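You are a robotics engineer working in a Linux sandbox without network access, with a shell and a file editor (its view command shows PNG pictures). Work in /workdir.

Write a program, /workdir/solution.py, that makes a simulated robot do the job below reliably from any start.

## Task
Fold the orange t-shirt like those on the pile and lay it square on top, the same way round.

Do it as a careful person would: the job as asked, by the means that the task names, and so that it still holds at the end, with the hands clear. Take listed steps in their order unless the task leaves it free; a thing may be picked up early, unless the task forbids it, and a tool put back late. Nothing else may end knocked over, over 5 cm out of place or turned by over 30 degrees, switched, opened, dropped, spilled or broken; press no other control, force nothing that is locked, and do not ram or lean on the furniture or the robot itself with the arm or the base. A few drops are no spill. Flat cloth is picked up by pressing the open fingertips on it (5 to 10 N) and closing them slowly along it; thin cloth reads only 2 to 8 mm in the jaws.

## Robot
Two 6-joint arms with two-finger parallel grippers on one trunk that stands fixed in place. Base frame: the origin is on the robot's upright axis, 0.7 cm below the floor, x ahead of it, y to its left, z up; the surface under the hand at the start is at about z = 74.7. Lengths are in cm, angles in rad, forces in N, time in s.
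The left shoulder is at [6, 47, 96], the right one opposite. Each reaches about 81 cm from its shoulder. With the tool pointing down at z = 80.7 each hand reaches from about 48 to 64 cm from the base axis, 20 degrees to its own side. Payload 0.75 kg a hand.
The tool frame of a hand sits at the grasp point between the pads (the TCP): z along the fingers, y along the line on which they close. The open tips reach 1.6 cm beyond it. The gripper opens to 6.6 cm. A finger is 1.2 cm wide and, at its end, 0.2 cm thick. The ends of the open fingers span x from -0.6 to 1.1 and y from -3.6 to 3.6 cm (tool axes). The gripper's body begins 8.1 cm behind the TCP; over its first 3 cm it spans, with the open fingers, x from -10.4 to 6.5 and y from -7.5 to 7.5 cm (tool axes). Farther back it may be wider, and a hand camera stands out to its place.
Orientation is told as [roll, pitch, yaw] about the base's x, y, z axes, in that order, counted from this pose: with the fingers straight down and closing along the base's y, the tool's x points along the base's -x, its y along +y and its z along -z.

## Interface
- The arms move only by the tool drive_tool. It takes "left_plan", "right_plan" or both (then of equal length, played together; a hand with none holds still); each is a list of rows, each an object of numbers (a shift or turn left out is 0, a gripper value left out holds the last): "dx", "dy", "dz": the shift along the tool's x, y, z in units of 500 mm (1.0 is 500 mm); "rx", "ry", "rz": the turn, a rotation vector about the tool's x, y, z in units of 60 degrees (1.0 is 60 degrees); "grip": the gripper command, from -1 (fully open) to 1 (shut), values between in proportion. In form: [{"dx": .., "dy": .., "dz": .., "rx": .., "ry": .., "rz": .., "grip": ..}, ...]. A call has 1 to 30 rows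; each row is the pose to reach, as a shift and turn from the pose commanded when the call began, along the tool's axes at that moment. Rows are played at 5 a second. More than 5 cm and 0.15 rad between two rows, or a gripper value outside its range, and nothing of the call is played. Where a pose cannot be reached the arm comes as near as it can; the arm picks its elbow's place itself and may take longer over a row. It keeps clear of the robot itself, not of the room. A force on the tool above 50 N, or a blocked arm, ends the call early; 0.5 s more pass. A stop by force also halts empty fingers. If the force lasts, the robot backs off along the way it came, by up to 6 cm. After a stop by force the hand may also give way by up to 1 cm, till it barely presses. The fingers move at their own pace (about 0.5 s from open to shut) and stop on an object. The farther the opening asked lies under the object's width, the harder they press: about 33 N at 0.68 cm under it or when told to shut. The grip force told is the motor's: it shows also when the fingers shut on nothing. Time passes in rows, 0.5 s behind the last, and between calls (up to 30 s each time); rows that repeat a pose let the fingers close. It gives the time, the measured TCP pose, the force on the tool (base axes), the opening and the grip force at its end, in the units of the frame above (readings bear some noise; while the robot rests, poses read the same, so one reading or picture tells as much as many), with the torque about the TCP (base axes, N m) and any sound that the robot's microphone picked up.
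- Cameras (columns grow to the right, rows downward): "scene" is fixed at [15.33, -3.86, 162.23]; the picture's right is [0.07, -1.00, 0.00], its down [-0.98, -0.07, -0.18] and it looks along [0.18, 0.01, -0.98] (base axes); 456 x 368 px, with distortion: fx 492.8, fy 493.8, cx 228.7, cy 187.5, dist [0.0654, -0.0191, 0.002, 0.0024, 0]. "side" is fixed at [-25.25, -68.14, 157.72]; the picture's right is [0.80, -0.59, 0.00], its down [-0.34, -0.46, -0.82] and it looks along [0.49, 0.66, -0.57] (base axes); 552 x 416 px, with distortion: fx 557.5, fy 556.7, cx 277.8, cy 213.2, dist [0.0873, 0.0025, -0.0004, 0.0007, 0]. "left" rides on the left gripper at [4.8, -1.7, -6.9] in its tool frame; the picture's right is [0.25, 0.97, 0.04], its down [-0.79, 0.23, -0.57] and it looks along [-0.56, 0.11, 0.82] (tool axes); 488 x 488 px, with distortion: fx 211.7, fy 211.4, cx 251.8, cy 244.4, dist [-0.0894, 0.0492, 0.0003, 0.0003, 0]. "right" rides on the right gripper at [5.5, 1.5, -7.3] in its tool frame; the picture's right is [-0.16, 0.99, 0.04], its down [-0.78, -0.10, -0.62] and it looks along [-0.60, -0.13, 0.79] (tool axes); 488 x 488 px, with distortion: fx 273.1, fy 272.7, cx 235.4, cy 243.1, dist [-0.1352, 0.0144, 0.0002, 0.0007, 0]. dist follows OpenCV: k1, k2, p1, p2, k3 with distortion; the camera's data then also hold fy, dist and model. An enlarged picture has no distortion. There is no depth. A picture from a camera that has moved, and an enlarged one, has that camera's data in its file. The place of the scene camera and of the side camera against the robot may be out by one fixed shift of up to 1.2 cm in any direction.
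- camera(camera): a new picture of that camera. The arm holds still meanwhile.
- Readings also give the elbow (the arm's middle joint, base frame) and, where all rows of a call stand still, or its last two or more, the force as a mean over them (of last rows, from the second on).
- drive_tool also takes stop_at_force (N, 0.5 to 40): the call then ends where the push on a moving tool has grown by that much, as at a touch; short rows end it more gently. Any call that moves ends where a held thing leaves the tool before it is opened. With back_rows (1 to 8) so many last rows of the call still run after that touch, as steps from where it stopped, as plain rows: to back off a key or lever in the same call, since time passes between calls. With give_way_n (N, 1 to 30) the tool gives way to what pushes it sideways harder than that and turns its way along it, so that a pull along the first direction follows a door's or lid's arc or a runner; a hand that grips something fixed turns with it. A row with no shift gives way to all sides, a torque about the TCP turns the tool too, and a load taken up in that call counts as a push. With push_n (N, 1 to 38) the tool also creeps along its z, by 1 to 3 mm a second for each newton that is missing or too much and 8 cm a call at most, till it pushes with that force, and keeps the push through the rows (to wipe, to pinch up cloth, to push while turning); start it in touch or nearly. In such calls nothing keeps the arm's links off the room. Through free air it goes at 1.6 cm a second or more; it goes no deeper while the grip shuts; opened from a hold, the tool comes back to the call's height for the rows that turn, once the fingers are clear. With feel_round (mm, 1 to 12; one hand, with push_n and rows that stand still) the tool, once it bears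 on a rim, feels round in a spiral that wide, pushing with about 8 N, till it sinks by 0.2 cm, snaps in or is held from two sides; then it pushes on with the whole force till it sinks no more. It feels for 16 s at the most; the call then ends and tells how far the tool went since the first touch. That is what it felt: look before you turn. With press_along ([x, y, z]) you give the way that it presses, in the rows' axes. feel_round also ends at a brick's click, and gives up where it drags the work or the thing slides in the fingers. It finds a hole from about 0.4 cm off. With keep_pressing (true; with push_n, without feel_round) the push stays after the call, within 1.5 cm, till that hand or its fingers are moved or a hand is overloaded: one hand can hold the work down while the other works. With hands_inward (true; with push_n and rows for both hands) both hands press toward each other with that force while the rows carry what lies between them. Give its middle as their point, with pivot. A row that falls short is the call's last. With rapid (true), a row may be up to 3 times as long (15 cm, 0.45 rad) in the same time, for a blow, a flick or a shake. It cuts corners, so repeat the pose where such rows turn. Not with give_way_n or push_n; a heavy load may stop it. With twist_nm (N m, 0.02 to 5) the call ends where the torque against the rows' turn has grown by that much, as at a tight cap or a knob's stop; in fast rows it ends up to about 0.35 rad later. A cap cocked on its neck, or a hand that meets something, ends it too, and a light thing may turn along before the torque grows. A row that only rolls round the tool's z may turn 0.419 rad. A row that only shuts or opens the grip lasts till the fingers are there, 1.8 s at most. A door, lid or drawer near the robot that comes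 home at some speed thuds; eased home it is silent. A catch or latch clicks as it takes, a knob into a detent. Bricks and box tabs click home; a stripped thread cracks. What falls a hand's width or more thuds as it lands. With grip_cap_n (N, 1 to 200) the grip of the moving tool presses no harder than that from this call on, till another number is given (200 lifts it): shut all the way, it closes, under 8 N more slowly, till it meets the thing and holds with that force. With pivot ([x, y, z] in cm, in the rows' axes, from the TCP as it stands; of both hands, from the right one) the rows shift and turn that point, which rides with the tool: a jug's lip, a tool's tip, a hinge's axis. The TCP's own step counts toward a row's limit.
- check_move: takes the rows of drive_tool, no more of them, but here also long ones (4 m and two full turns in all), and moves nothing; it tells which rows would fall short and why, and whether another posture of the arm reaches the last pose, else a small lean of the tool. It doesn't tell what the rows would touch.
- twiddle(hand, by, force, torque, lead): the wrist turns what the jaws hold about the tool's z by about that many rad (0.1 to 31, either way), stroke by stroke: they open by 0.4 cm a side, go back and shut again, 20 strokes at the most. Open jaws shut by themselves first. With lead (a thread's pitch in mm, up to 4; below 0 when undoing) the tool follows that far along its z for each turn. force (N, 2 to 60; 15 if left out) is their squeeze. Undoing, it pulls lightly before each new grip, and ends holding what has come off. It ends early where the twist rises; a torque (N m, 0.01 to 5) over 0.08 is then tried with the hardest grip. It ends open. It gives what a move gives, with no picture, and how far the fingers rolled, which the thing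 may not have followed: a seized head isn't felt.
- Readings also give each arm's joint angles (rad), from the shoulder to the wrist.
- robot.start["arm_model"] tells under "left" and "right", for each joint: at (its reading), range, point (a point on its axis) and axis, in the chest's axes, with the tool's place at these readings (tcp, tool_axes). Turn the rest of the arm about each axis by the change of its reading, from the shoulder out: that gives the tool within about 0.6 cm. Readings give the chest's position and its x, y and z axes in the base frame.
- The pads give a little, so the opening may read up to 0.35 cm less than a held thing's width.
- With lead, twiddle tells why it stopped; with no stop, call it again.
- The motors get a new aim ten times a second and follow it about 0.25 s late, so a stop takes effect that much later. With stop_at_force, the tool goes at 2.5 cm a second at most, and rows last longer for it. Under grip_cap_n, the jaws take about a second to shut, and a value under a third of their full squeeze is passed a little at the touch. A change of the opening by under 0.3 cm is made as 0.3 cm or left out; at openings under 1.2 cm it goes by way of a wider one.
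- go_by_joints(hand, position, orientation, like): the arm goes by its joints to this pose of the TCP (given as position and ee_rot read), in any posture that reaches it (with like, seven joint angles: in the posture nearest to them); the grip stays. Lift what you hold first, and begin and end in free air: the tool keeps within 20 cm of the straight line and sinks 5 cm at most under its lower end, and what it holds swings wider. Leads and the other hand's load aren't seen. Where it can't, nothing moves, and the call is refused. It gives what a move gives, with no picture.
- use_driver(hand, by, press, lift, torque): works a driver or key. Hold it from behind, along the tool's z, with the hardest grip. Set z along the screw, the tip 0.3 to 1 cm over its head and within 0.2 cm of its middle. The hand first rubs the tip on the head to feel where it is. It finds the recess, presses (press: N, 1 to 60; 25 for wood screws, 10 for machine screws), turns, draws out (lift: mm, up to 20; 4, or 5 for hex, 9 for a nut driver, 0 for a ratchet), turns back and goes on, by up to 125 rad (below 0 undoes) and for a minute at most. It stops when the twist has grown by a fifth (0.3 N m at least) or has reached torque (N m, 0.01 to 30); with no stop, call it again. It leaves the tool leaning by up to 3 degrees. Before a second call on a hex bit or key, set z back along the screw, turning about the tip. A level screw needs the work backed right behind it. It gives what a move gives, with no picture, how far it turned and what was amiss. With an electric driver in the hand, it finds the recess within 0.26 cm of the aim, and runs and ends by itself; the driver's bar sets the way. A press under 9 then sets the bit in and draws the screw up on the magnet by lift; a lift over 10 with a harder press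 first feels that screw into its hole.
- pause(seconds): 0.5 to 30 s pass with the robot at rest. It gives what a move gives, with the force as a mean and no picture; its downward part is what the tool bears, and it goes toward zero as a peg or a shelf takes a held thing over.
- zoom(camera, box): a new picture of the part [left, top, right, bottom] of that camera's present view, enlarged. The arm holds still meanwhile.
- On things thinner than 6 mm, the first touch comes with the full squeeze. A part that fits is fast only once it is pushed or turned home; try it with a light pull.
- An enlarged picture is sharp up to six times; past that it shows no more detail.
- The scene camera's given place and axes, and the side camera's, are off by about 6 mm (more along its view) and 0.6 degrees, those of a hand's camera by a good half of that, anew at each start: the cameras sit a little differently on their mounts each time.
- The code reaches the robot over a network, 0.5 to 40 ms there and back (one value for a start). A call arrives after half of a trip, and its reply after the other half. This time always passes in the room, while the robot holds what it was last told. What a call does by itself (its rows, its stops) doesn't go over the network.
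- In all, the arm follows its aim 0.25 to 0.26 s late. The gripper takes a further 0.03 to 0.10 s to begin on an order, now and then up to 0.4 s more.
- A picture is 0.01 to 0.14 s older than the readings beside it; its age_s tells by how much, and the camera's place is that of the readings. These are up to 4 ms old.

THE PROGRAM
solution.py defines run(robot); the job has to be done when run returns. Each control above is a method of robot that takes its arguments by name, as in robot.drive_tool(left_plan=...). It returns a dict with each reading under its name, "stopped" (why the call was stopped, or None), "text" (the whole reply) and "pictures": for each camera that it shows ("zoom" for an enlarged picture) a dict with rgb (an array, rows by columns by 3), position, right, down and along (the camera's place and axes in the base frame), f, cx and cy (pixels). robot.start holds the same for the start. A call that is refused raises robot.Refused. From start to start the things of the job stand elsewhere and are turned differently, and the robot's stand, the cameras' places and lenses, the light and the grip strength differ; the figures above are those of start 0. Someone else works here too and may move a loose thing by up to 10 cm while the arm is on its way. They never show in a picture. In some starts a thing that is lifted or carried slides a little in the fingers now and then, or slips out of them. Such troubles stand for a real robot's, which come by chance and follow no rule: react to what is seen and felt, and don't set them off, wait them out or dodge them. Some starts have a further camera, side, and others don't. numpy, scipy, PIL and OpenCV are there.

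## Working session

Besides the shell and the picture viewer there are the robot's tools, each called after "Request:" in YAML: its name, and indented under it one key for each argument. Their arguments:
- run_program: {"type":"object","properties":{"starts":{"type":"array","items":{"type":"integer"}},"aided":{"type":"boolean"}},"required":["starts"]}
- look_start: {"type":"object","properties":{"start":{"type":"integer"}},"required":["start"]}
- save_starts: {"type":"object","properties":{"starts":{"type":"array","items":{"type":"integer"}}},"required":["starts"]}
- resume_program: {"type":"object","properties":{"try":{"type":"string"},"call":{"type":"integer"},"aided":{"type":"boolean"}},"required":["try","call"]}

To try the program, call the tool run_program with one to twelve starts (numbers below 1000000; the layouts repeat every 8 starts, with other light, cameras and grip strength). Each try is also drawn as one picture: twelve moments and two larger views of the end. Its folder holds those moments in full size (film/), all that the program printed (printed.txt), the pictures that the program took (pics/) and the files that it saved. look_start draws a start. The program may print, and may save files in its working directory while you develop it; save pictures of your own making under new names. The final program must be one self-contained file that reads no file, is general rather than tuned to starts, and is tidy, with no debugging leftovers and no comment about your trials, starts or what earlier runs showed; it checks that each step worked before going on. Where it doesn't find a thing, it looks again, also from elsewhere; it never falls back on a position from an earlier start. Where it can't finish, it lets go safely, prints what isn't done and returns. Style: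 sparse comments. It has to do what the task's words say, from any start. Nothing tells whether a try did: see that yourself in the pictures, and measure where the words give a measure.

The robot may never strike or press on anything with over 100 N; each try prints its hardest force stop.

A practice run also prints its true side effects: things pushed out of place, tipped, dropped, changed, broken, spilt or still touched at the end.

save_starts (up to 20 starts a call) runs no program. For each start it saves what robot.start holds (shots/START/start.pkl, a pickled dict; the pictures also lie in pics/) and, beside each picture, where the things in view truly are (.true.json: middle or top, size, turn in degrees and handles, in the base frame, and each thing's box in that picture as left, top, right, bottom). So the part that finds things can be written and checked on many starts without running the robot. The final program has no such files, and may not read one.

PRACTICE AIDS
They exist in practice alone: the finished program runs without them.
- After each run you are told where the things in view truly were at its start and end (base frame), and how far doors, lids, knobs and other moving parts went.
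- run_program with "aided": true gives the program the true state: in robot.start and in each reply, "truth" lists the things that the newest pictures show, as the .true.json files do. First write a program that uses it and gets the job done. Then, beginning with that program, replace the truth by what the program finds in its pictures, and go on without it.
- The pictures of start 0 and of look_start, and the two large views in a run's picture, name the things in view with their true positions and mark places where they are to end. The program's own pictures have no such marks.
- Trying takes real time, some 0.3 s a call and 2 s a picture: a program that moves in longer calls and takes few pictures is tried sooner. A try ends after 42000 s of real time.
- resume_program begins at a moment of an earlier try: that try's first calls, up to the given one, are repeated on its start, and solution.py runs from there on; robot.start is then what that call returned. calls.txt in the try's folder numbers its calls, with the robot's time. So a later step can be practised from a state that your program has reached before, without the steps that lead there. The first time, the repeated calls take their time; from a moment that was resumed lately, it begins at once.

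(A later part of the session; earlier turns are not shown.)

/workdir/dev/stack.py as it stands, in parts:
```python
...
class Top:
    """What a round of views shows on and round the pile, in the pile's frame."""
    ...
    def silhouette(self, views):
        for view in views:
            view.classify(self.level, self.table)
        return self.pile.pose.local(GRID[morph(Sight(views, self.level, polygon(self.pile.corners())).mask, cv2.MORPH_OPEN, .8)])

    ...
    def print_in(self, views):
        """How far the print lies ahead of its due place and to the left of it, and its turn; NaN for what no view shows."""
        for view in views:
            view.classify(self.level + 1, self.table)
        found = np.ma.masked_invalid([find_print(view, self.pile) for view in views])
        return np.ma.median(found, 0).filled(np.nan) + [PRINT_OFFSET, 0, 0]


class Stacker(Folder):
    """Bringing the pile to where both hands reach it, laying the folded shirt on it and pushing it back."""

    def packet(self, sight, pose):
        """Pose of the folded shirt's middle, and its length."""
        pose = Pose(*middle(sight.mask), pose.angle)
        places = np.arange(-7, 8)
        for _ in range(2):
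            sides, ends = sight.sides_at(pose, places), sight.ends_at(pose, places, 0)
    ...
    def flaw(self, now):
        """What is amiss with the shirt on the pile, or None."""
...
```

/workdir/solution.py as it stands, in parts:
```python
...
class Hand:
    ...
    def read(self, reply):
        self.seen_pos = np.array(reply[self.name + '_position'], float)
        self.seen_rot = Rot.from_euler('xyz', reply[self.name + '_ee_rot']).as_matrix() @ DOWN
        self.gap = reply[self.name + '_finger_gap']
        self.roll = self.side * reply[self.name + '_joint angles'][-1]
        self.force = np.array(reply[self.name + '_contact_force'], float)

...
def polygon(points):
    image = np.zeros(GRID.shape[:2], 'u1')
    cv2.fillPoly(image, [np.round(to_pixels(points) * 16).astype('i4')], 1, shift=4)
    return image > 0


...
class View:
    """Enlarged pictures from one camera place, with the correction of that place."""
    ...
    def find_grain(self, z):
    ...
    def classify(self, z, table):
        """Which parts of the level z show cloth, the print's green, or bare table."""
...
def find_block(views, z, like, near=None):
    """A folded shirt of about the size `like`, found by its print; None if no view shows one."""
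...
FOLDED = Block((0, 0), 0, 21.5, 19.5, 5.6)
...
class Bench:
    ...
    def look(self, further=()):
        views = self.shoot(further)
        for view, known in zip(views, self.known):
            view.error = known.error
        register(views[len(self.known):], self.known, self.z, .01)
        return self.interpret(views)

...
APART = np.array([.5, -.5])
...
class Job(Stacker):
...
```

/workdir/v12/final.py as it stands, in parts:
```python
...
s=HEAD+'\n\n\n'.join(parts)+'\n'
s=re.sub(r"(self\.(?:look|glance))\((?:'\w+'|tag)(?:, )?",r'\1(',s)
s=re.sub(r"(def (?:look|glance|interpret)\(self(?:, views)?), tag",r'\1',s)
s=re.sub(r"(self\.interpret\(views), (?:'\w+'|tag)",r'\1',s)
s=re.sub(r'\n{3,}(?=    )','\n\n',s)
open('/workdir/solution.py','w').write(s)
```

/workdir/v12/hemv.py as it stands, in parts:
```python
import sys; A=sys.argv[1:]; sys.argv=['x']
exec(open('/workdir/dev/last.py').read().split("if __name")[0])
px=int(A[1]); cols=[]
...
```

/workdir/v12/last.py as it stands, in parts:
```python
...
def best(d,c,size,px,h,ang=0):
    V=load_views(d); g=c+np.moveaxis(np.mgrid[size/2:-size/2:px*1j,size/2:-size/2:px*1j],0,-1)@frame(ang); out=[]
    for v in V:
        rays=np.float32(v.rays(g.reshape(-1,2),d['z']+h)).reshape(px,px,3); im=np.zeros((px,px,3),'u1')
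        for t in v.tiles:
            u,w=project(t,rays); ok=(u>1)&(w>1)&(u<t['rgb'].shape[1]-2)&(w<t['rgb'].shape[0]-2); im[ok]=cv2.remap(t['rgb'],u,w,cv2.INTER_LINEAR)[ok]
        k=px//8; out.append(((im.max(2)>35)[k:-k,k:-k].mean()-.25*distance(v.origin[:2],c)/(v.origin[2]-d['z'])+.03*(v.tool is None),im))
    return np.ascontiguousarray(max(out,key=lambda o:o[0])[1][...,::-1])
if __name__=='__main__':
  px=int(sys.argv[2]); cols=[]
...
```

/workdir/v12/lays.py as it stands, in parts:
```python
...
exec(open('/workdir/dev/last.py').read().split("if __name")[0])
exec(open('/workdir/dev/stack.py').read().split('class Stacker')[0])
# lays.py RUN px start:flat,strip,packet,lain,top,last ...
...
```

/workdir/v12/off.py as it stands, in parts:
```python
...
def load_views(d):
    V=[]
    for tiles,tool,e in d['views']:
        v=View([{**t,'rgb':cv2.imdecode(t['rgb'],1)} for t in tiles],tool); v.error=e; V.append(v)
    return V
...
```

```bash
cd /workdir; grep -n "while " solution.py; grep -n "def \|^class " solution.py | head -110; ps aux | grep rebuild; free -m
```

```text
697:        """Poses on the arc that leads to a point while turning by spin, its heading in their frame, and its curvature."""
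888:        """A look with the fixed camera alone, while the hands stay where they are."""
1527:        """Draw the fingers out from under the shirt, each while the other hand keeps it in place."""
25:def unit(v):
30:def distance(a, b):
34:def heading(v):
38:def wrap(a, period=2 * np.pi):
42:def turn(vector):
46:def at(xy, z):
50:def upright(yaw, tilt=0):
55:def opening(gap):
59:def between(a, b, step, angle):
67:class Hand:
68:    def __init__(self, name, start):
77:    def read(self, reply):
85:    def yaw(self):
89:    def lag(self):
93:    def fingertips(self):
97:    def lower_tip(self):
101:    def unrolled(self):
105:    def order(self, pos, rot, grip):
110:    def outward(self, pos):
113:    def stretch(self, pos, rot):
122:    def reaching(self, pos, rot, slack=0, beyond=0):
130:    def touching(self, spot, rot):
135:    def first_to_reach(self, spots, rots):
137:        def fits(pos, rot):
141:    def pinching(self, spots, way, lean):
150:class Rig:
151:    def __init__(self, robot):
157:    def note(self, reply):
162:    def kept_clear(self, pos, rot, grip):
169:    def play(self, rows, **options):
184:    def move(self, routes, step=4.4, rest=0, **options):
198:    def steer(self, goals, rounds=2, **options):
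205:    def settle(self, hand):
222:def to_world(pixels):
226:def to_pixels(xy):
230:def sample(image, xy):
235:def disc(radius):
240:def morph(mask, operation, radius):
244:def blur(image, cm):
248:def polygon(points):
254:def blobs(mask, least):
260:def area(mask):
264:def outline(mask):
269:def project(tile, rays):
275:class View:
278:    def __init__(self, tiles, tool=None):
285:    def place(self, error=None):
290:    def ground(self, rays, z, error=None):
295:    def rays(self, xy, z, error=None):
299:    def flat(self, z):
321:    def find_grain(self, z):
327:        def mean(image, cm):
333:    def classify(self, z, table):
355:    def weave(self, patch, levels):
367:    def features(self):
373:def match_features(a, b):
387:def match_patches(a, b, reach):
410:def adjust(free, links, z, z_spread, noise):
416:    def residuals(x):
433:def register(free, known, z, z_spread, rough=True):
455:def chroma(rgb):
460:def frame(angle):
464:def middle(mask):
468:def hull(points):
472:def depth_inside(corners, points):
480:def find_table(views, spots):
506:class Block:
509:    def __init__(self, centre, angle, length, width, height, guessed=False):
515:    def pose(self):
518:    def moved(self, pose, guessed=True):
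521:    def corners(self, margin=0):
525:    def shadow(self, view, z, margin=0):
531:def rim(view, mask):
537:def fit_block(views, z, guess, spread, reach=3.5):
548:        def gaps(x):
552:        def residuals(x):
560:def limes(view, z, height):
571:def lettering_turn(view, centre, angle):
575:    def contrast(spin, behind):
583:def find_print(view, pile):
595:def find_block(views, z, like, near=None):
604:        def placed(angle):
607:        def cover(block):
618:def follow_block(views, z, pile):
627:def relief(views, z, pose):
636:class Sight:
639:    def __init__(self, views, z, table, pile=None):
650:    def inward(self, xy, radius):
654:    def tips(self):
662:    def edge(self, start, way):
667:    def sides_at(self, pose, places):
671:    def ends_at(self, pose, places, start):
681:class Pose:
684:    def __init__(self, x, y, angle):
687:    def world(self, points):
690:    def local(self, points):
693:    def shifted(self, ahead, aside=0, spin=0):
696:    def arc(self, goal, spin):
704:def along(corners, side=1):
713:def misfit(sight, pose, marks):
720:def refine(sight, pose, marks):
728:class Side:
731:    def __init__(self, sign, cuff, hem):
735:def find_sides(sight):
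760:class Body:
763:    def __init__(self, sight, pose, marks):
778:def find_body(sight):
797:class Failed(Exception):
801:class Setback(Exception):
805:class Missed(Setback):
agent    24573  0.0  0.0   4320  2692 ?        S    06:07   0:00 grep rebuild
               total        used        free      shared  buff/cache   available
Mem:            3984         431        3349          13         500        3553
Swap:              0           0           0
```

```bash
cd /workdir; sed -n 795,935p solution.py; sed -n 275,455p solution.py; sed -n 525,650p solution.py
```

```text
class Failed(Exception):
    """The job cannot be finished."""


class Setback(Exception):
    """A step did not work; the shirt has to be looked at anew."""


class Missed(Setback):
    """A pinch caught nothing; the shirt still lies as it did."""


def expect(condition, trouble, kind=Setback):
    if not condition:
        raise kind(trouble)


class Bench:
    """Looking at the table, and the ways in which the hands handle cloth on it."""

    def __init__(self, robot):
        self.robot, self.rig = robot, Rig(robot)
        self.hands = self.left, self.right = self.rig.hands
        self.pile, self.home, self.covered, self.misses = None, None, False, []

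    def tiles(self, camera):
        rows, columns = self.robot.start['pictures'][camera]['rgb'].shape[:2]
        w, h = columns // 2 + 6, rows // 2 + 6
        boxes = [[u, v, u + w, v + h] for v in ((0, rows - h) if camera == 'scene' else (0,)) for u in (0, columns - w)]
        replies = [self.robot.zoom(camera=camera, box=box) for box in boxes]
        return [reply['pictures']['zoom'] for reply in replies]

    def park(self, hands):
        routes = {}
        for hand in hands:
            raised, home = at(hand.pos, max(hand.pos[2], 100)), np.array([30, 45 * hand.side, 112])
            routes[hand] = [(raised, hand.unrolled), ((raised + home) / 2, upright(hand.outward(raised))), (home, DOWN, OPEN)]
        if not self.rig.move(routes):
            for hand in hands:
                hand.pos, hand.rot = routes[hand][-1][:2]
        for hand in hands:
            self.rig.settle(hand)

    def shoot(self, further):
        self.park(self.hands)
        views = [View(self.tiles('scene'))]
        for station in STATIONS + further:
            x, y, z, tilt = station
            hands = [self.right] if station in PILE_STATIONS else self.hands
            self.rig.move({h: [((x, y * h.side, z), upright(0, tilt))] for h in hands}, rest=1)
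            views += [View(self.tiles(h.name), (h.seen_pos, h.seen_rot)) for h in hands]
        return views

    def survey(self):
        """Line the cameras up, find the table by sight and touch, and find the pile."""
        self.known = views = self.shoot(PILE_STATIONS)
        z, links = register(views, [], 74.7, 2)
        self.table = find_table(views, np.concatenate([pairs[:, 0] for _, _, pairs in links]))
        self.top = polygon(self.table)
        for view in views:
            view.classify(z, self.top)
        self.z = self.touch(views, z)
        self.rig.floor = self.z - .6
        links = register(views, [], self.z, .1, rough=False)[1]
        sight = self.interpret(views)
        self.home = self.pile.pose
        return sight

    def touch(self, views, z):
        room = ndimage.distance_transform_edt(self.top & ~np.any([v.cloth for v in views], 0)) / SCALE
        hand = self.left
        merit = np.minimum(room, 10) - .3 * abs(distance(GRID, hand.shoulder[:2]) - 46) - 9 * (GRID[..., 0] < 32)
        spot = GRID.reshape(-1, 2)[np.argmax(merit)]
        self.rig.move({hand: [(at(spot, z + 20), DOWN), (at(spot, z + TIP + 4), DOWN)]})
        for _ in range(4):
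            self.rig.move({hand: [(at(spot, z + TIP - 5), DOWN)]}, step=.5, stop_at_force=6)
            height = hand.seen_pos[2]
            self.rig.move({hand: [(hand.pos - .4 * UP, DOWN)]})
            if hand.seen_pos[2] > height - .25:
                self.rig.move({hand: [(at(spot, z + 20), DOWN)]})
                return height - TIP
        raise Failed('the table was not felt')

    def look(self, further=()):
        views = self.shoot(further)
        for view, known in zip(views, self.known):
            view.error = known.error
        register(views[len(self.known):], self.known, self.z, .01)
        return self.interpret(views)

    def glance(self):
        """A look with the fixed camera alone, while the hands stay where they are."""
        view = View(self.tiles('scene'))
        view.error = self.known[0].error
        view.classify(self.z, self.top)
        sight = Sight([view], self.z, self.top, self.pile)
        return sight

    def interpret(self, views):
        for view in views:
            view.classify(self.z, self.top)
        pile = follow_block(views, self.z, self.pile) if self.covered else find_block(views, self.z, FOLDED, self.pile and self.pile.centre)
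        if pile and (not self.pile or self.pile.guessed or distance(pile.centre, self.pile.centre) > 1.5 or len(views) >= len(self.known)):
            self.pile = pile
        sight = Sight(views, self.z, self.top, self.pile)
        missing = 'pile' if not self.pile or self.pile.guessed else 'shirt' if sight.area < 100 and not self.covered else None
        if missing and len(views) <= len(self.known):
            return self.look(PILE_STATIONS + SEARCH_STATIONS)
        expect(not missing, f'the {missing} was not found', Failed)
        return sight

    def near_edge(self, *ys):
        return np.interp(ys, self.table[[0, 3], 1], self.table[[0, 3], 0]).max()

    @property
    def hem_line(self):
        return max(self.near_edge(-14, 14) + 1.5, 26.5)

    @property
    def pile_edge(self):
        return self.pile.corners()[:, 1].max()

    def carry(self, *stages, **options):
        """Move hands that hold cloth through stages, each of which has a pose for every hand."""
        expect(self.rig.move({h: [stage[h] for stage in stages] for h in stages[0]}, **options), 'an arm could not follow')
        self.check_hold(stages[0])

    def check_hold(self, hands, kind=Setback):
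        expect(all(THIN < h.gap < 2.5 for h in hands), 'a hand has no hold of the cloth', kind)

    def pinch_rot(self, hand, spot, way):
        """If reach allows, the sweeping finger touches first and the arm has room to press."""
        for lean, depth in ((.08, 2), (0, 0)):
            rot = hand.pinching([at(xy, self.z - depth) for xy in (spot, spot - 2.6 * way)], way, lean)
            if rot is not None:
                return rot

    def pinch(self, grips, gap=4.6, rots=None, tries=2):
        """grips: for each hand the spot where its fingers are to meet, and the way in which one of them sweeps there."""
class View:
    """Enlarged pictures from one camera place, with the correction of that place."""

    def __init__(self, tiles, tool=None):
        self.tiles, self.tool = tiles, tool
        self.origin = np.array(tiles[0]['position'], float)
        self.pivot = self.origin if tool is None else tool[0]
        self.spread = np.repeat([.012, .9] if tool is None else [.07, .4], 3)
        self.error = np.zeros(6)

    def place(self, error=None):
        error = self.error if error is None else error
        spin = turn(error[:3])
        return self.pivot + spin @ (self.origin - self.pivot) + error[3:], spin

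    def ground(self, rays, z, error=None):
        centre, spin = self.place(error)
        rays = rays @ spin.T
        return centre[:2] + rays[:, :2] * (z - centre[2]) / rays[:, 2:]

    def rays(self, xy, z, error=None):
        centre, spin = self.place(error)
        return (np.column_stack([xy, np.full(len(xy), z)]) - centre) @ spin

    def flat(self, z):
        """The picture laid onto the level z, and where it shows that level."""
        rays = self.rays(GRID.reshape(-1, 2), z).astype('f4')
        free = np.ones(len(rays), bool)
        if self.tool is not None:
            pos, rot = self.tool
            fingers = np.cross(rot[:, 1], pos + rot @ [1.5, 0, TIP + .2] - self.origin)
            free = rays @ fingers * (rot[:, 0] @ fingers) > 0
        total, weight = np.zeros((*GRID.shape[:2], 3), 'f4'), np.zeros(GRID.shape[:2], 'f4')
        for tile in self.tiles:
            u, v = project(tile, rays.reshape(total.shape))
            rows, columns = tile['rgb'].shape[:2]
            inside = np.clip(np.minimum(np.minimum(u, columns - 1 - u), np.minimum(v, rows - 1 - v)) - 1, 0, 30)
            rgb = cv2.remap(cv2.GaussianBlur(tile['rgb'], (0, 0), .6), u, v, cv2.INTER_LINEAR).astype('f4')
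            inside *= free.reshape(weight.shape) & (rgb.max(2) > 2)
            shared = (inside > 0) & (weight > 0)
            if shared.sum() > 200:
                rgb *= total[shared].sum(0) / (rgb[shared] * weight[shared, None]).sum(0)
            total += rgb * inside[..., None]
            weight += inside
        return total / np.maximum(weight, 1e-6)[..., None], weight > 0

    def find_grain(self, z):
        rgb, seen = self.flat(z)
        seen = seen & (rgb.max(2) > 40)
        red = chroma(rgb)[..., 0]
        bare = morph(seen & (abs(red - np.median(red[seen])) < .17), cv2.MORPH_ERODE, .8)

        def mean(image, cm):
            return blur(image * bare, cm) / (blur(bare, cm) + 1e-4)
        grey = np.log(rgb.mean(2) + 4)
        grain = (mean(grey, .16) - mean(grey, .8)) * bare
        self.grain, self.bare, self.rgb = grain / np.sqrt(mean(grain ** 2, 2.4) + 1e-5), bare, rgb

    def classify(self, z, table):
        """Which parts of the level z show cloth, the print's green, or bare table."""
        self.rgb, seen = self.flat(z)
        self.seen = seen = morph(seen, cv2.MORPH_ERODE, .4)
        tint, light = chroma(self.rgb), self.rgb.max(2)
        lit = seen & table & (light > 40)
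        if area(lit) < 50:
            self.cloth = self.green = self.print = self.clear = lit & False
            return
        wood = lit & (tint[..., 0] < np.percentile(tint[lit, 0], 25) + .12)
        self.green = lit & (tint[..., 0] < min(np.median(tint[wood, 0]) - .15, .02)) & (tint[..., 1] > .35)
        tint -= np.median(tint[wood], 0)
        red = lit & (tint[..., 0] > .25)
        orange = np.median(tint[red], 0) if area(red) > 30 else np.array([.4, .4])
        weights = orange * [1, .25]
        share = tint @ (weights / (weights @ orange))
        cloth = morph(seen & (share > .55) & (tint[..., 0] > .12), cv2.MORPH_OPEN, .2)
        self.green = morph(morph(self.green, cv2.MORPH_CLOSE, .6), cv2.MORPH_OPEN, .4) & morph(cloth, cv2.MORPH_DILATE, 5)
        self.cloth = ndimage.binary_fill_holes(morph(cloth | self.green, cv2.MORPH_CLOSE, .3))
        self.print = morph(self.cloth & ~cloth, cv2.MORPH_OPEN, 1)
        self.clear = seen & ~self.cloth & (abs(share) < .55) & (light > .35 * np.median(light[wood]))

    def weave(self, patch, levels):
        """The cloth's fine pattern as it would look on a patch of each level; zero where the view does not show it."""
        greys = [np.log(tile['rgb'][..., :2].sum(2, dtype='f4') + 8) for tile in self.tiles]
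        coarse = .3 * self.tiles[0]['f'] / distance(self.origin, at(patch.mean((0, 1)), levels[0]))
        patterns = [cv2.GaussianBlur(grey, (0, 0), .8) - cv2.GaussianBlur(grey, (0, 0), coarse) for grey in greys]
        for z in levels:
            rays, image = np.float32(self.rays(patch.reshape(-1, 2), z)).reshape(*patch.shape[:2], 3), 0
            for tile, pattern in zip(self.tiles, patterns):
                part = cv2.remap(pattern, *project(tile, rays), cv2.INTER_LINEAR)
                image = np.where(part != 0, part, image)
            yield image / np.sqrt(cv2.GaussianBlur(image ** 2, (0, 0), 2.4) + 1e-6)

    def features(self):
        image = np.clip(128 + 45 * self.grain, 0, 255).astype('u1')
        points, looks = cv2.SIFT_create(contrastThreshold=.02, edgeThreshold=30).detectAndCompute(image, self.bare.astype('u1'))
        return to_world(np.reshape([p.pt for p in points], (-1, 2)) - .25), looks


def match_features(a, b):
    """Rough pairs of table points, found however far the views are off."""
    (spots_a, looks_a), (spots_b, looks_b) = a, b
    if min(len(spots_a), len(spots_b)) < 10:
        return np.zeros((0, 2, 2))
    pairs = np.reshape([(spots_a[m.queryIdx], spots_b[m.trainIdx]) for m, n in cv2.BFMatcher().knnMatch(looks_a, looks_b, k=2)
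                        if m.distance < .85 * n.distance], (-1, 2, 2))
    pairs = pairs[np.linalg.norm(pairs[:, 0] - pairs[:, 1], axis=1) < 16]
    if len(pairs) < 12:
        return pairs[:0]
    good = cv2.findHomography(pairs[:, 0], pairs[:, 1], cv2.RANSAC, .45)[1]
    return pairs[good[:, 0] > 0] if good is not None and good.sum() >= 12 else pairs[:0]


def match_patches(a, b, reach):
    """Exact pairs of table points in two views that agree to within reach."""
    h, w, r = 12, 20, int(reach * SCALE)
    shared = cv2.blur((a.bare & b.bare).astype('f4'), (2 * w + 1, 2 * h + 1))
    pairs = []
    for row in range(h + r, shared.shape[0] - h - r, 16):
        for column in range(w + r, shared.shape[1] - w - r, 24):
            if shared[row, column] < .9:
                continue
            score = cv2.matchTemplate(b.grain[row - h - r:row + h + r + 1, column - w - r:column + w + r + 1],
                                      a.grain[row - h:row + h + 1, column - w:column + w + 1], cv2.TM_CCOEFF_NORMED)
            _, best, _, (u, v) = cv2.minMaxLoc(score)
            if best < .65 or not (0 < u < 2 * r and 0 < v < 2 * r):
                continue
            n = score[v - 1:v + 2, u - 1:u + 2]
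            mixed = (n[2, 2] + n[0, 0] - n[0, 2] - n[2, 0]) / 4
            bend = np.array([[n[1, 0] + n[1, 2] - 2 * best, mixed], [mixed, n[0, 1] + n[2, 1] - 2 * best]])
            if np.linalg.det(bend) > 1e-5:
                fine = np.linalg.solve(bend, [(n[1, 0] - n[1, 2]) / 2, (n[0, 1] - n[2, 1]) / 2])
                pairs.append(to_world([[column, row], np.array([column + u - r, row + v - r]) + fine]))
    return np.reshape(pairs, (-1, 2, 2))


def adjust(free, links, z, z_spread, noise):
    """Correct the free views' places and the table's height so that paired points coincide."""
    links = [(a, b, a.rays(pairs[:, 0], z), b.rays(pairs[:, 1], z)) for a, b, pairs in links if len(pairs) >= 3]
    if not links:
        return z

    def residuals(x):
        errors = {v: x[6 * i:6 * i + 6] for i, v in enumerate(free)}
        gaps = []
        for a, b, rays_a, rays_b in links:
            rays = b.rays(a.ground(rays_a, x[-1], errors.get(a)), x[-1], errors.get(b))
            gaps.append((rays * rays_b[:, 2:] / rays[:, 2:] - rays_b)[:, :2])
        gaps = np.concatenate(gaps) / [noise, 3 * noise]
        gaps /= np.sqrt(1 + soft * np.sum(gaps ** 2, axis=1, keepdims=True) ** power)
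        return np.concatenate([gaps.ravel(), *[errors[v] / v.spread for v in free], [(x[-1] - z) / z_spread]])
    x = np.concatenate([*[v.error for v in free], [z]])
    for soft, power in ((1, .5), (.25, .9)):
        x = least_squares(residuals, x, x_scale='jac', max_nfev=20, ftol=1e-4).x
    for i, v in enumerate(free):
        v.error = x[6 * i:6 * i + 6]
    return x[-1]


def register(free, known, z, z_spread, rough=True):
    """Bring views into line with each other and with known ones; gives the table's height and the matched points."""
    couples = [(a, b) for i, a in enumerate(free) for b in known + free[:i]]
    for view in free:
        view.find_grain(z)
    if rough:
        found = {view: view.features() for view in known + free}
        adjust(free, [(a, b, match_features(found[a], found[b])) for a, b in couples], z, z_spread, .2)
    for reach, noise in ((2.5, .1), (1.2, .05)):
        for view in free:
            view.find_grain(z)
        links = [(a, b, match_patches(a, b, reach)) for a, b in couples]
        z = adjust(free, links, z, z_spread, noise)
    for view in free:
        view.find_grain(z)
    return z, links


PRINT_OFFSET, PRINT_RADIUS, PRINT_TO_COLLAR = 3.6, 4.5, 12
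PATCH = np.moveaxis(np.mgrid[15:-15:-1 / 8, 15:-15:-1 / 8], 0, -1)


def chroma(rgb):
    def shadow(self, view, z, margin=0):
        """The part of the table that the block hides from a view."""
        eye, corners = view.place()[0], self.corners(margin)
        return hull([*corners, *(eye[:2] + (corners - eye[:2]) * (eye[2] - z) / (eye[2] - z - self.height - margin))])


def rim(view, mask):
    """Points where mask borders on bare table in a view."""
    edge = morph(mask, cv2.MORPH_DILATE, .2) & ~mask
    return GRID[edge & view.clear][::2].astype(float)


def fit_block(views, z, guess, spread, reach=3.5):
    """The block whose outline suits all views best, and the share of the outline that lies on it."""
    start = np.array([*guess.centre, guess.angle, guess.length, guess.width, guess.height])
    x = start
    for reach, noise in ((reach, 1.), (2., .3)):
        rims = []
        for view in views:
            points = rim(view, view.cloth)
            points = points[depth_inside(Block(x[:2], *x[2:]).shadow(view, z), points) > -reach]
            rims.append(points[depth_inside(hull([*points, x[:2]]), points) < 3 * noise] if len(points) > 10 else points)

        def gaps(x):
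            block = Block(x[:2], *x[2:])
            return np.concatenate([depth_inside(block.shadow(v, z), points) + .1 for v, points in zip(views, rims)])

        def residuals(x):
            g = gaps(x) / noise
            return np.concatenate([.3 * g / (1 + g ** 2) ** .4, (x - start) / spread])
        x = least_squares(residuals, x, diff_step=1e-3, x_scale=[1, 1, .1, 1, 1, 1], max_nfev=25).x
    g = gaps(x)
    return Block(x[:2], *x[2:]), np.sum(abs(g) < .7) / (len(g) + 20)


def limes(view, z, height):
    """Middles of the whole, round green prints that a view shows, taken to lie at height."""
    eye, found = view.place()[0], []
    shrink = (eye[2] - z - height) / (eye[2] - z)
    for blob in blobs(view.print, 35):
        radius = cv2.minEnclosingCircle(np.float32(outline(blob)))[1]
        if area(blob) > .72 * np.pi * radius ** 2 and view.cloth[morph(blob, cv2.MORPH_DILATE, .4)].all():
            found.append(eye[:2] + (middle(blob) - eye[:2]) * shrink)
    return found


def lettering_turn(view, centre, angle):
    """How far the lettering under the round print is turned from running across that heading; NaN if it does not show."""
    red, line = np.where(view.seen, chroma(view.rgb)[..., 0], np.nan), np.outer(np.arange(-6, 6.1, .2), [0, 1])

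    def contrast(spin, behind):
        plain, lettered = (sample(red, centre + (line - [back, 0]) @ frame(angle + spin)) for back in (behind - .5, behind + .4))
        return np.nansum(np.clip(plain - lettered, -.15, .15))
    spins = np.arange(-.6, .61, .02)
    scores = ndimage.gaussian_filter1d([max(contrast(spin, behind) for behind in np.arange(4.8, 6.5, .2)) for spin in spins], 2)
    return spins[np.argmax(scores)] if scores.max() > 5.5 else np.nan


def find_print(view, pile):
    """Middle and turn of the print in the pile's frame, also where the picture's border cuts it; NaN if too little shows."""
    marks = morph(view.print, cv2.MORPH_CLOSE, 1) & polygon(pile.corners(1))
    core = GRID.reshape(-1, 2)[np.argmax(ndimage.distance_transform_edt(marks))]
    for blob in blobs(morph(marks, cv2.MORPH_OPEN, 1.8) & (distance(GRID, core) < PRINT_RADIUS + 1), 18):
        ring = outline(polygon(hull(outline(blob))))
        ring = ring[sample(morph(view.seen, cv2.MORPH_ERODE, 1) * 1., ring) > .5]
        centre = least_squares(lambda centre: distance(ring, centre) - PRINT_RADIUS, middle(blob)).x
        return *pile.pose.local(centre), lettering_turn(view, centre, pile.angle)
    return np.nan, np.nan, np.nan


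def find_block(views, z, like, near=None):
    """A folded shirt of about the size `like`, found by its print; None if no view shows one."""
    inside = np.any([v.cloth for v in views], 0) & ~np.any([v.clear for v in views], 0)
    spots, best = [], (None, .4)
    for lime in (found for view in views for found in limes(view, z, like.height)):
        if any(distance(lime, s) < 3 for s in spots) or (near is not None and distance(lime, near) > 18):
            continue
        spots.append(lime)

        def placed(angle):
            return Block(lime + PRINT_OFFSET * frame(angle)[0], angle, like.length, like.width, like.height)

        def cover(block):
            return 2 * inside[polygon(block.corners())].mean() - inside[polygon(block.corners(2))].mean()
        block = fit_block(views, z, max(map(placed, np.arange(0, 2 * np.pi, .1)), key=cover), [5, 5, .5, 2, 2, 1])[0]
        angle = block.angle + np.pi / 2 * np.round(wrap(heading(block.centre - lime) - block.angle) / (np.pi / 2))
        guess = Block(block.centre, wrap(angle), like.length, like.width, like.height)
        block, quality = fit_block(views, z, guess, [5, 5, .5, 1, 1, .5])
        if quality > best[1]:
            best = block, quality
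    return best[0]


def follow_block(views, z, pile):
    """Where the pile stands with the shirt on it, given about where it should."""
    inside = np.any([v.cloth for v in views], 0) & ~np.any([v.clear for v in views], 0) & polygon(pile.corners(10))
    guesses = [Block(centre, pile.angle + spin, pile.length, pile.width, pile.height + 2.5)
               for centre in (pile.centre, middle(inside | polygon(pile.corners(-9)))) for spin in (0, -.4, .4)]
    block, quality = max((fit_block(views, z, guess, [5, 5, .5, .5, .5, .7]) for guess in guesses), key=lambda fit: fit[1])
    return pile.moved(block.pose, False) if quality > .3 else None


def relief(views, z, pose):
    """Heights over the table on the patch round a pose: those at which the views agree best."""
    heights, scores = np.arange(0, 15, .15), []
    for images in map(np.array, zip(*(view.weave(pose.world(PATCH), z + heights) for view in views))):
        count = np.count_nonzero(images, axis=0)
        scores.append(cv2.GaussianBlur((images.sum(0) ** 2 - (images ** 2).sum(0)) / np.maximum(count * (count - 1), 2), (0, 0), 4.5))
    return ndimage.median_filter(heights[np.argmax(scores, 0)], 11)


class Sight:
    """What one round of views shows of the shirt."""

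    def __init__(self, views, z, table, pile=None):
        self.views = views
        free = [v.seen & ~polygon(pile.shadow(v, z, .8)) if pile else v.seen for v in views]
        cloth = np.any([v.cloth & f for v, f in zip(views, free)], 0) & ~np.any([v.clear for v in views], 0)
        cloth &= morph(table, cv2.MORPH_DILATE, 6)
        parts = [b for b in blobs(morph(morph(cloth, cv2.MORPH_OPEN, .3), cv2.MORPH_CLOSE, 1), 15) if area(b & table) > 15]
        self.mask = ndimage.binary_fill_holes(parts[0]) if parts else cloth & False
        self.face_up = max(area((v.green | v.print) & f & self.mask) for v, f in zip(views, free)) > 15
        self.area = area(self.mask)
        self.depth = blur(ndimage.distance_transform_edt(self.mask) - ndimage.distance_transform_edt(~self.mask), .3) / SCALE

    def inward(self, xy, radius):
```

```bash
cd /workdir; cat dev/off.py; python3 - <<'E'
import cv2,numpy as np
for name,ks in (('m1',(210,211,212,213,214,215)),('m2',(216,217,218,219,220,221))):
    ims=[]
    for k in ks:
        im=cv2.imread(f'runs/058_start{k}/film.png')[600:]
        cv2.putText(im,str(k),(2,20),0,.7,(255,255,255),2); ims.append(cv2.resize(im,None,fx=.75,fy=.75,interpolation=cv2.INTER_AREA))
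    cv2.imwrite(name+'.png',np.vstack([np.hstack(ims[i:i+2]) for i in (0,2,4)]))
E
```

```text
import os,sys,glob; os.makedirs('/tmp/mock',exist_ok=True); os.chdir('/tmp/mock')
for _f in ('motion','vision','scene','shirt','job'): exec(compile(open(f'/workdir/dev/{_f}.py').read(),_f+'.py','exec'))
def load_views(d):
    V=[]
    for tiles,tool,e in d['views']:
        v=View([{**t,'rgb':cv2.imdecode(t['rgb'],1)} for t in tiles],tool); v.error=e; V.append(v)
    return V
def load_look(f,full=False):
    d=pickle.load(open(f,'rb')); p=d['pile']; d['pile']=Block(p['centre'],p['angle'],p['length'],p['width'],p['height'])
    if full:
        V=load_views(d); top=polygon(d['table'])
        for v in V: v.classify(d['z'],top)
        s=Sight(V,d['z'],top,d['pile'])
    else:
        s=Sight.__new__(Sight); s.mask=np.unpackbits(d['mask']).reshape(GRID.shape[:2])>0; s.area=area(s.mask)
        s.depth=blur(ndimage.distance_transform_edt(s.mask)-ndimage.distance_transform_edt(~s.mask),.3)/SCALE
    d['im']=cv2.imread(f[:-3]+'jpg'); d['tee']=next((t for t in d['truth'] if 'own_corners' in t),None)
    if not full:
        c=chroma(d['im'][...,::-1]); s.green=morph((c[...,0]<-.02)&(c[...,1]>.2),cv2.MORPH_CLOSE,.6)&s.mask
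    return s,d
def line(im,pts,col,closed=True): cv2.polylines(im,[np.round(to_pixels(pts)*16).astype('i4')],closed,col,1,cv2.LINE_AA,4)
def dot(im,p,col,r=2): cv2.circle(im,tuple(np.round(to_pixels(p[:2])).astype(int).tolist()),r,col,-1)
def sheet(ims,cols,sc=1,box=(52,-26)):
    ims=[cv2.resize(i[30:360,(64-box[0])*5:(64-box[1])*5],None,fx=sc,fy=sc,interpolation=cv2.INTER_AREA if sc<1 else cv2.INTER_CUBIC) for i in ims]; ims+=[ims[0]*0]*(-len(ims)%cols)
    cv2.imwrite('/workdir/m.png',np.vstack([np.hstack(ims[i:i+cols]) for i in range(0,len(ims),cols)]))
def text(im,s,row=0): cv2.putText(im,s,(66,48+18*row),0,.55,(255,255,255),3); cv2.putText(im,s,(66,48+18*row),0,.55,(0,0,0),1)
```

View /workdir/m1.png

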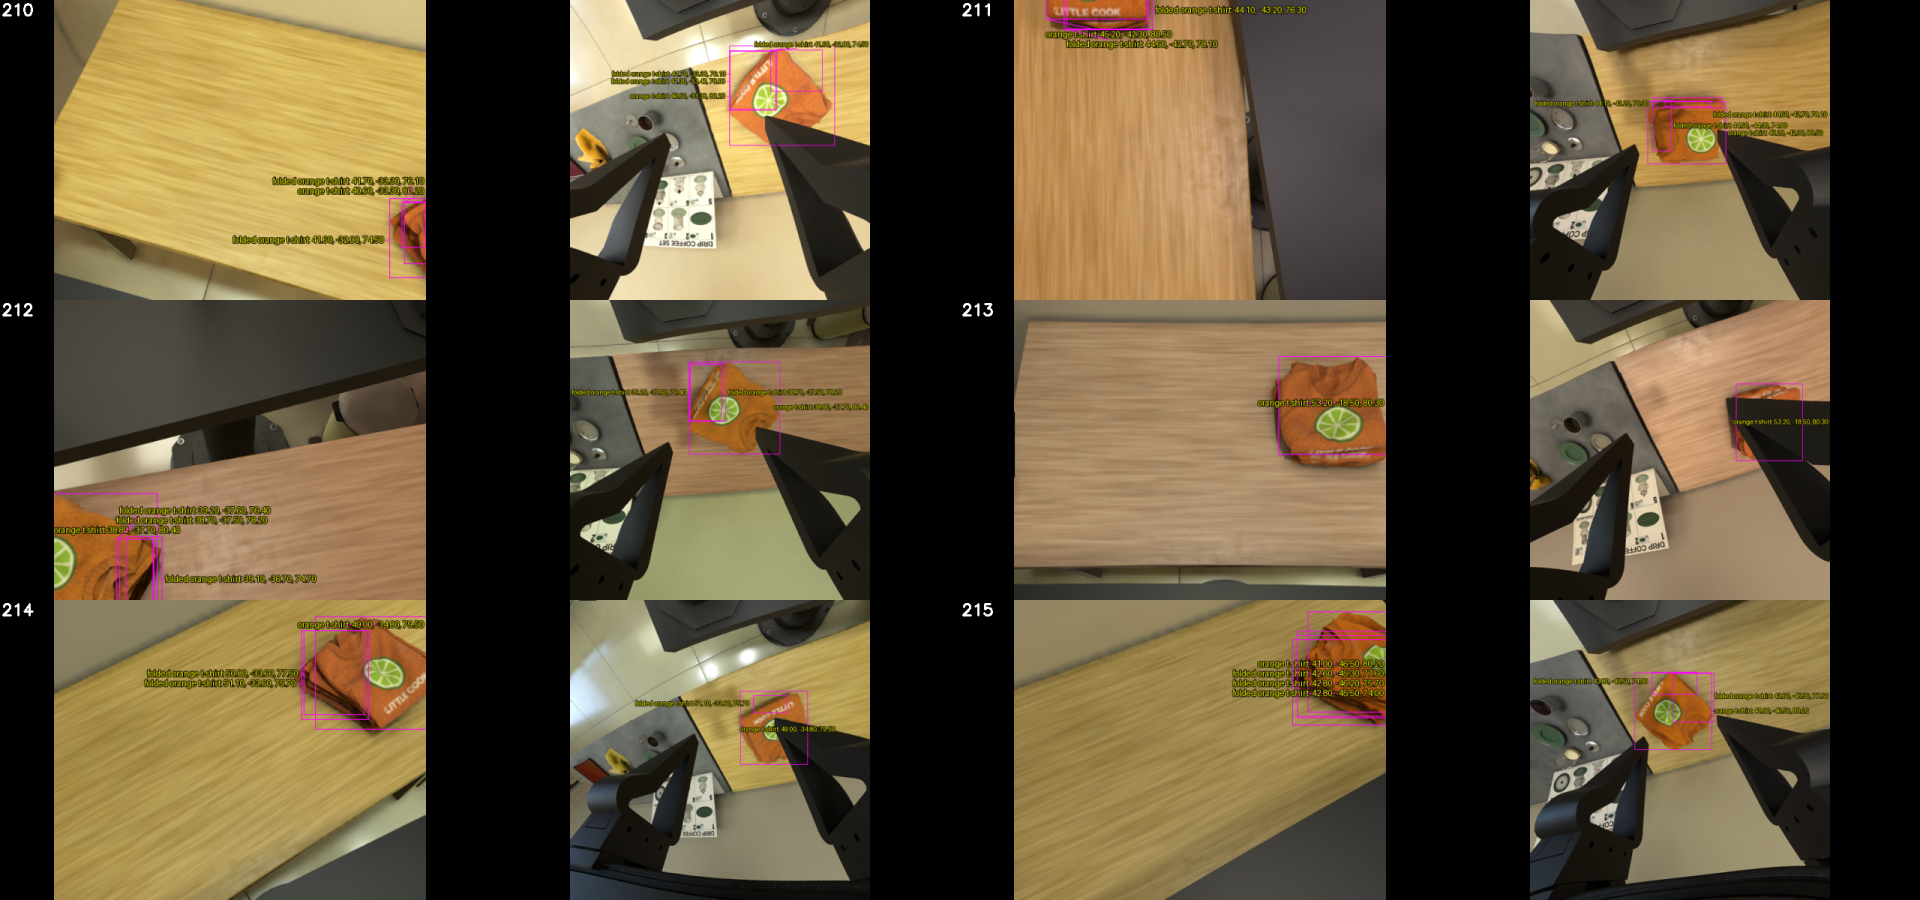

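View /workdir/m2.png

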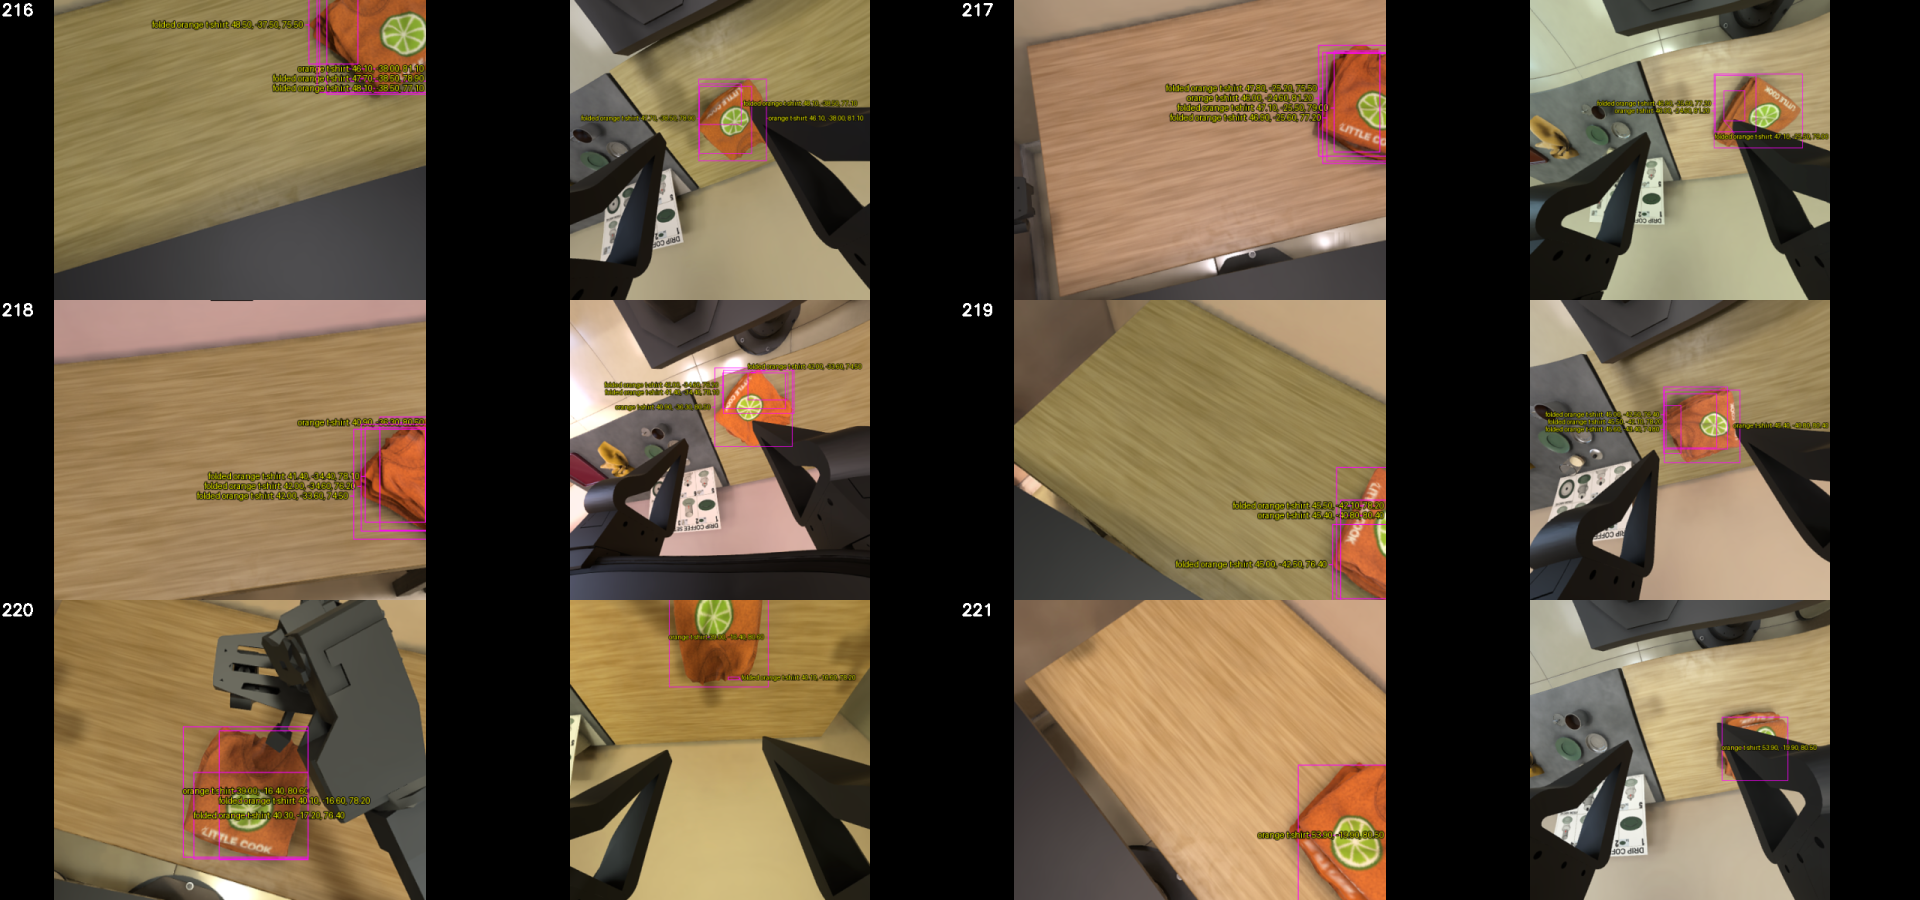

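```bash
cd /workdir/dev; cat > t_220.py <<'E'
import sys,pickle,time,resource,glob,faulthandler; faulthandler.enable(); sys.path.insert(0,'/workdir'); sys.dont_write_bytecode=True
from solution import *
def get(n): return pickle.load(open(glob.glob(f'/workdir/runs/058_start220/look{n:02d}_*.pkl')[0],'rb'))
def load(d):
    V=[]
    for tiles,tool,e in d['views']:
        v=View([{**t,'rgb':cv2.imdecode(t['rgb'],1)} for t in tiles],tool); v.error=e; V.append(v)
    return V
t0=time.time()
def note(s,*a): print(f'{time.time()-t0:6.1f}s rss {resource.getrusage(0).ru_maxrss//1024} MB',s,*a,flush=True)
J=Job.__new__(Job); d=get(0); J.z=d['z']; J.table=d['table']; J.top=polygon(J.table); J.known=load(d); J.pile=None; J.covered=False
for v in J.known: v.find_grain(J.z)
J.shoot=lambda further: load(get(12)); s=J.look(); J.bare=Top(J,s.views); note('bare',J.pile.__dict__)
J.covered=True; J.shoot=lambda further: load(get(15)); s=J.look(); note('look',J.pile.__dict__)
now=Top(J,s.views,J.bare.pile); note('top',now.roughness); note('flaw',J.flaw(now)); S=now.silhouette(now.views); note('sil',S.max(0),S.min(0),now.half)
E
timeout 200 python3 t_220.py
cat > ends.py <<'E'
import sys; A=sys.argv[1:]; sys.argv=['x']
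exec(open('/workdir/dev/last.py').read().split("if __name")[0]); APART=np.array([.5,-.5])
exec(open('/workdir/dev/stack.py').read().split('class Stacker')[0])
L={210:(16,21,22),211:(44,47,48),212:(18,22,23),213:(13,20,21),214:(67,72,73),215:(18,22,24),216:(21,26,27),217:(15,19,20),218:(27,32,33),219:(14,19,20),221:(38,41,42)}
px=320; cols=[]
for k in map(int,A[1:]):
    get=lambda n: pickle.load(open(glob.glob(f'/workdir/runs/058_start{k}/look{n:02d}_*.pkl')[0],'rb'))
    d=get(L[k][0]); V=load_views(d); top=polygon(d['table']); z=d['z']
    for v in V: v.classify(z,top)
    pile=find_block(V,z,FOLDED); T=Top.__new__(Top); T.pile=pile; T.table=top; T.level=z+pile.height; T.half=np.array([pile.length,pile.width])/2
    B=T.silhouette(V); ims=[best(d,pile.centre,32,px,pile.height,pile.angle)]
    T.level+=2; d=get(L[k][1]); V=load_views(d); S=T.silhouette(V); ims.append(best(d,pile.centre,32,px,pile.height+2,pile.angle))
    ext=lambda S: np.array([S[:,0].max(),-S[:,0].min(),S[:,1].max(),-S[:,1].min()])
    print(k,'pile',ext(B).round(1),'shirt-pile (collar,back,L,R)',(ext(S)-ext(B)).round(1),'size diff',(np.ptp(S,axis=0)-np.ptp(B,axis=0)).round(1),'print',T.print_in(V).round(2),flush=True)
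    d=get(L[k][2]); p=d['pile']; ims.append(best(d,p['centre'],32,px,pile.height+2,p['angle']))
    uv=lambda l: tuple(int(x) for x in ((16-np.array(l)[::-1])/32*px))
    for im,t in zip(ims,('bare','laid','home')):
        if t!='home': cv2.rectangle(im,uv(T.half),uv(-T.half),(255,255,255),1)
        cv2.putText(im,f'{k} {t}',(2,12),0,.45,(255,255,255),1)
    cols.append(np.vstack(ims))
cv2.imwrite(f'/workdir/{A[0]}.png',np.hstack(cols))
E
timeout 300 python3 ends.py m1 210 211 212 213 214 215 & timeout 300 python3 ends.py m2 216 217 218 219 221; wait
```

```text
   7.3s rss 405 MB bare {'centre': array([ 39.86251887, -17.08363873]), 'angle': np.float64(-0.11284375384419676), 'length': np.float64(22.433002221668712), 'width': np.float64(19.527003091023612), 'height': np.float64(4.719657895532052), 'axes': array([[ 0.9936399 , -0.11260442],
       [ 0.11260442,  0.9936399 ]]), 'guessed': False}
   9.3s rss 405 MB look {'centre': array([ 39.86251887, -17.08363873]), 'angle': np.float64(-0.11284375384419676), 'length': np.float64(22.433002221668712), 'width': np.float64(19.527003091023612), 'height': np.float64(4.719657895532052), 'axes': array([[ 0.9936399 , -0.11260442],
       [ 0.11260442,  0.9936399 ]]), 'guessed': False}
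  15.5s rss 454 MB top 0.3159316105924579
  16.9s rss 454 MB flaw the shirt does not lie evenly
  17.4s rss 454 MB sil [11.71033306 10.72917414] [-11.17506396  -9.82321083] [11.21650111  9.76350155]
210 pile [11.2 10.7 10.1  9.8] shirt-pile (collar,back,L,R) [ 0.6 -0.3  0.7  0.6] size diff [0.3 1.2] print [-0.2  -0.48 -0.05]
216 pile [11.2 10.8 10.2  9.9] shirt-pile (collar,back,L,R) [-0.8  0.6  0.6  0.8] size diff [-0.2  1.4] print [-0.39 -0.12 -0.01]
211 pile [10.9 11.  10.2  9.5] shirt-pile (collar,back,L,R) [ 0.8 -0.3  1.   0.2] size diff [0.5 1.2] print [-0.19  1.34 -0.02]
217 pile [11.1 10.8  9.7  9.8] shirt-pile (collar,back,L,R) [ 0.9  0.4 -0.1  0.6] size diff [1.3 0.5] print [ 0.17 -0.48  0.  ]
212 pile [11.  10.7  9.6  9.4] shirt-pile (collar,back,L,R) [ 1.7 -1.2  1.   1.4] size diff [0.5 2.3] print [ 0.03 -0.25  0.  ]
218 pile [11.3 11.3  9.9  9.6] shirt-pile (collar,back,L,R) [-0.1  0.8  0.5  1.8] size diff [0.7 2.2] print [-0.49  0.32 -0.09]
219 pile [11.  11.  10.5 10. ] shirt-pile (collar,back,L,R) [ 0.1  0.2  0.8 -0.1] size diff [0.3 0.7] print [ 0.07 -1.13 -0.04]
213 pile [10.8 10.6 10.  10. ] shirt-pile (collar,back,L,R) [1.9 0.5 1.3 0.2] size diff [2.4 1.5] print [ 0.16 -0.09  0.04]
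221 pile [10.8 10.6 10.   9.5] shirt-pile (collar,back,L,R) [ 1.2  0.  -0.1  1.5] size diff [1.3 1.4] print [0.1  0.86 0.01]
214 pile [11.  10.6 10.1  9.5] shirt-pile (collar,back,L,R) [-0.8  1.7 -0.5  1.5] size diff [0.9 1. ] print [ 0.24 -0.05 -0.02]
215 pile [11.5 11.4 10.1  9.5] shirt-pile (collar,back,L,R) [-0.2  0.   0.2  1.6] size diff [-0.2  1.8] print [-0.45 -0.3   0.14]
```

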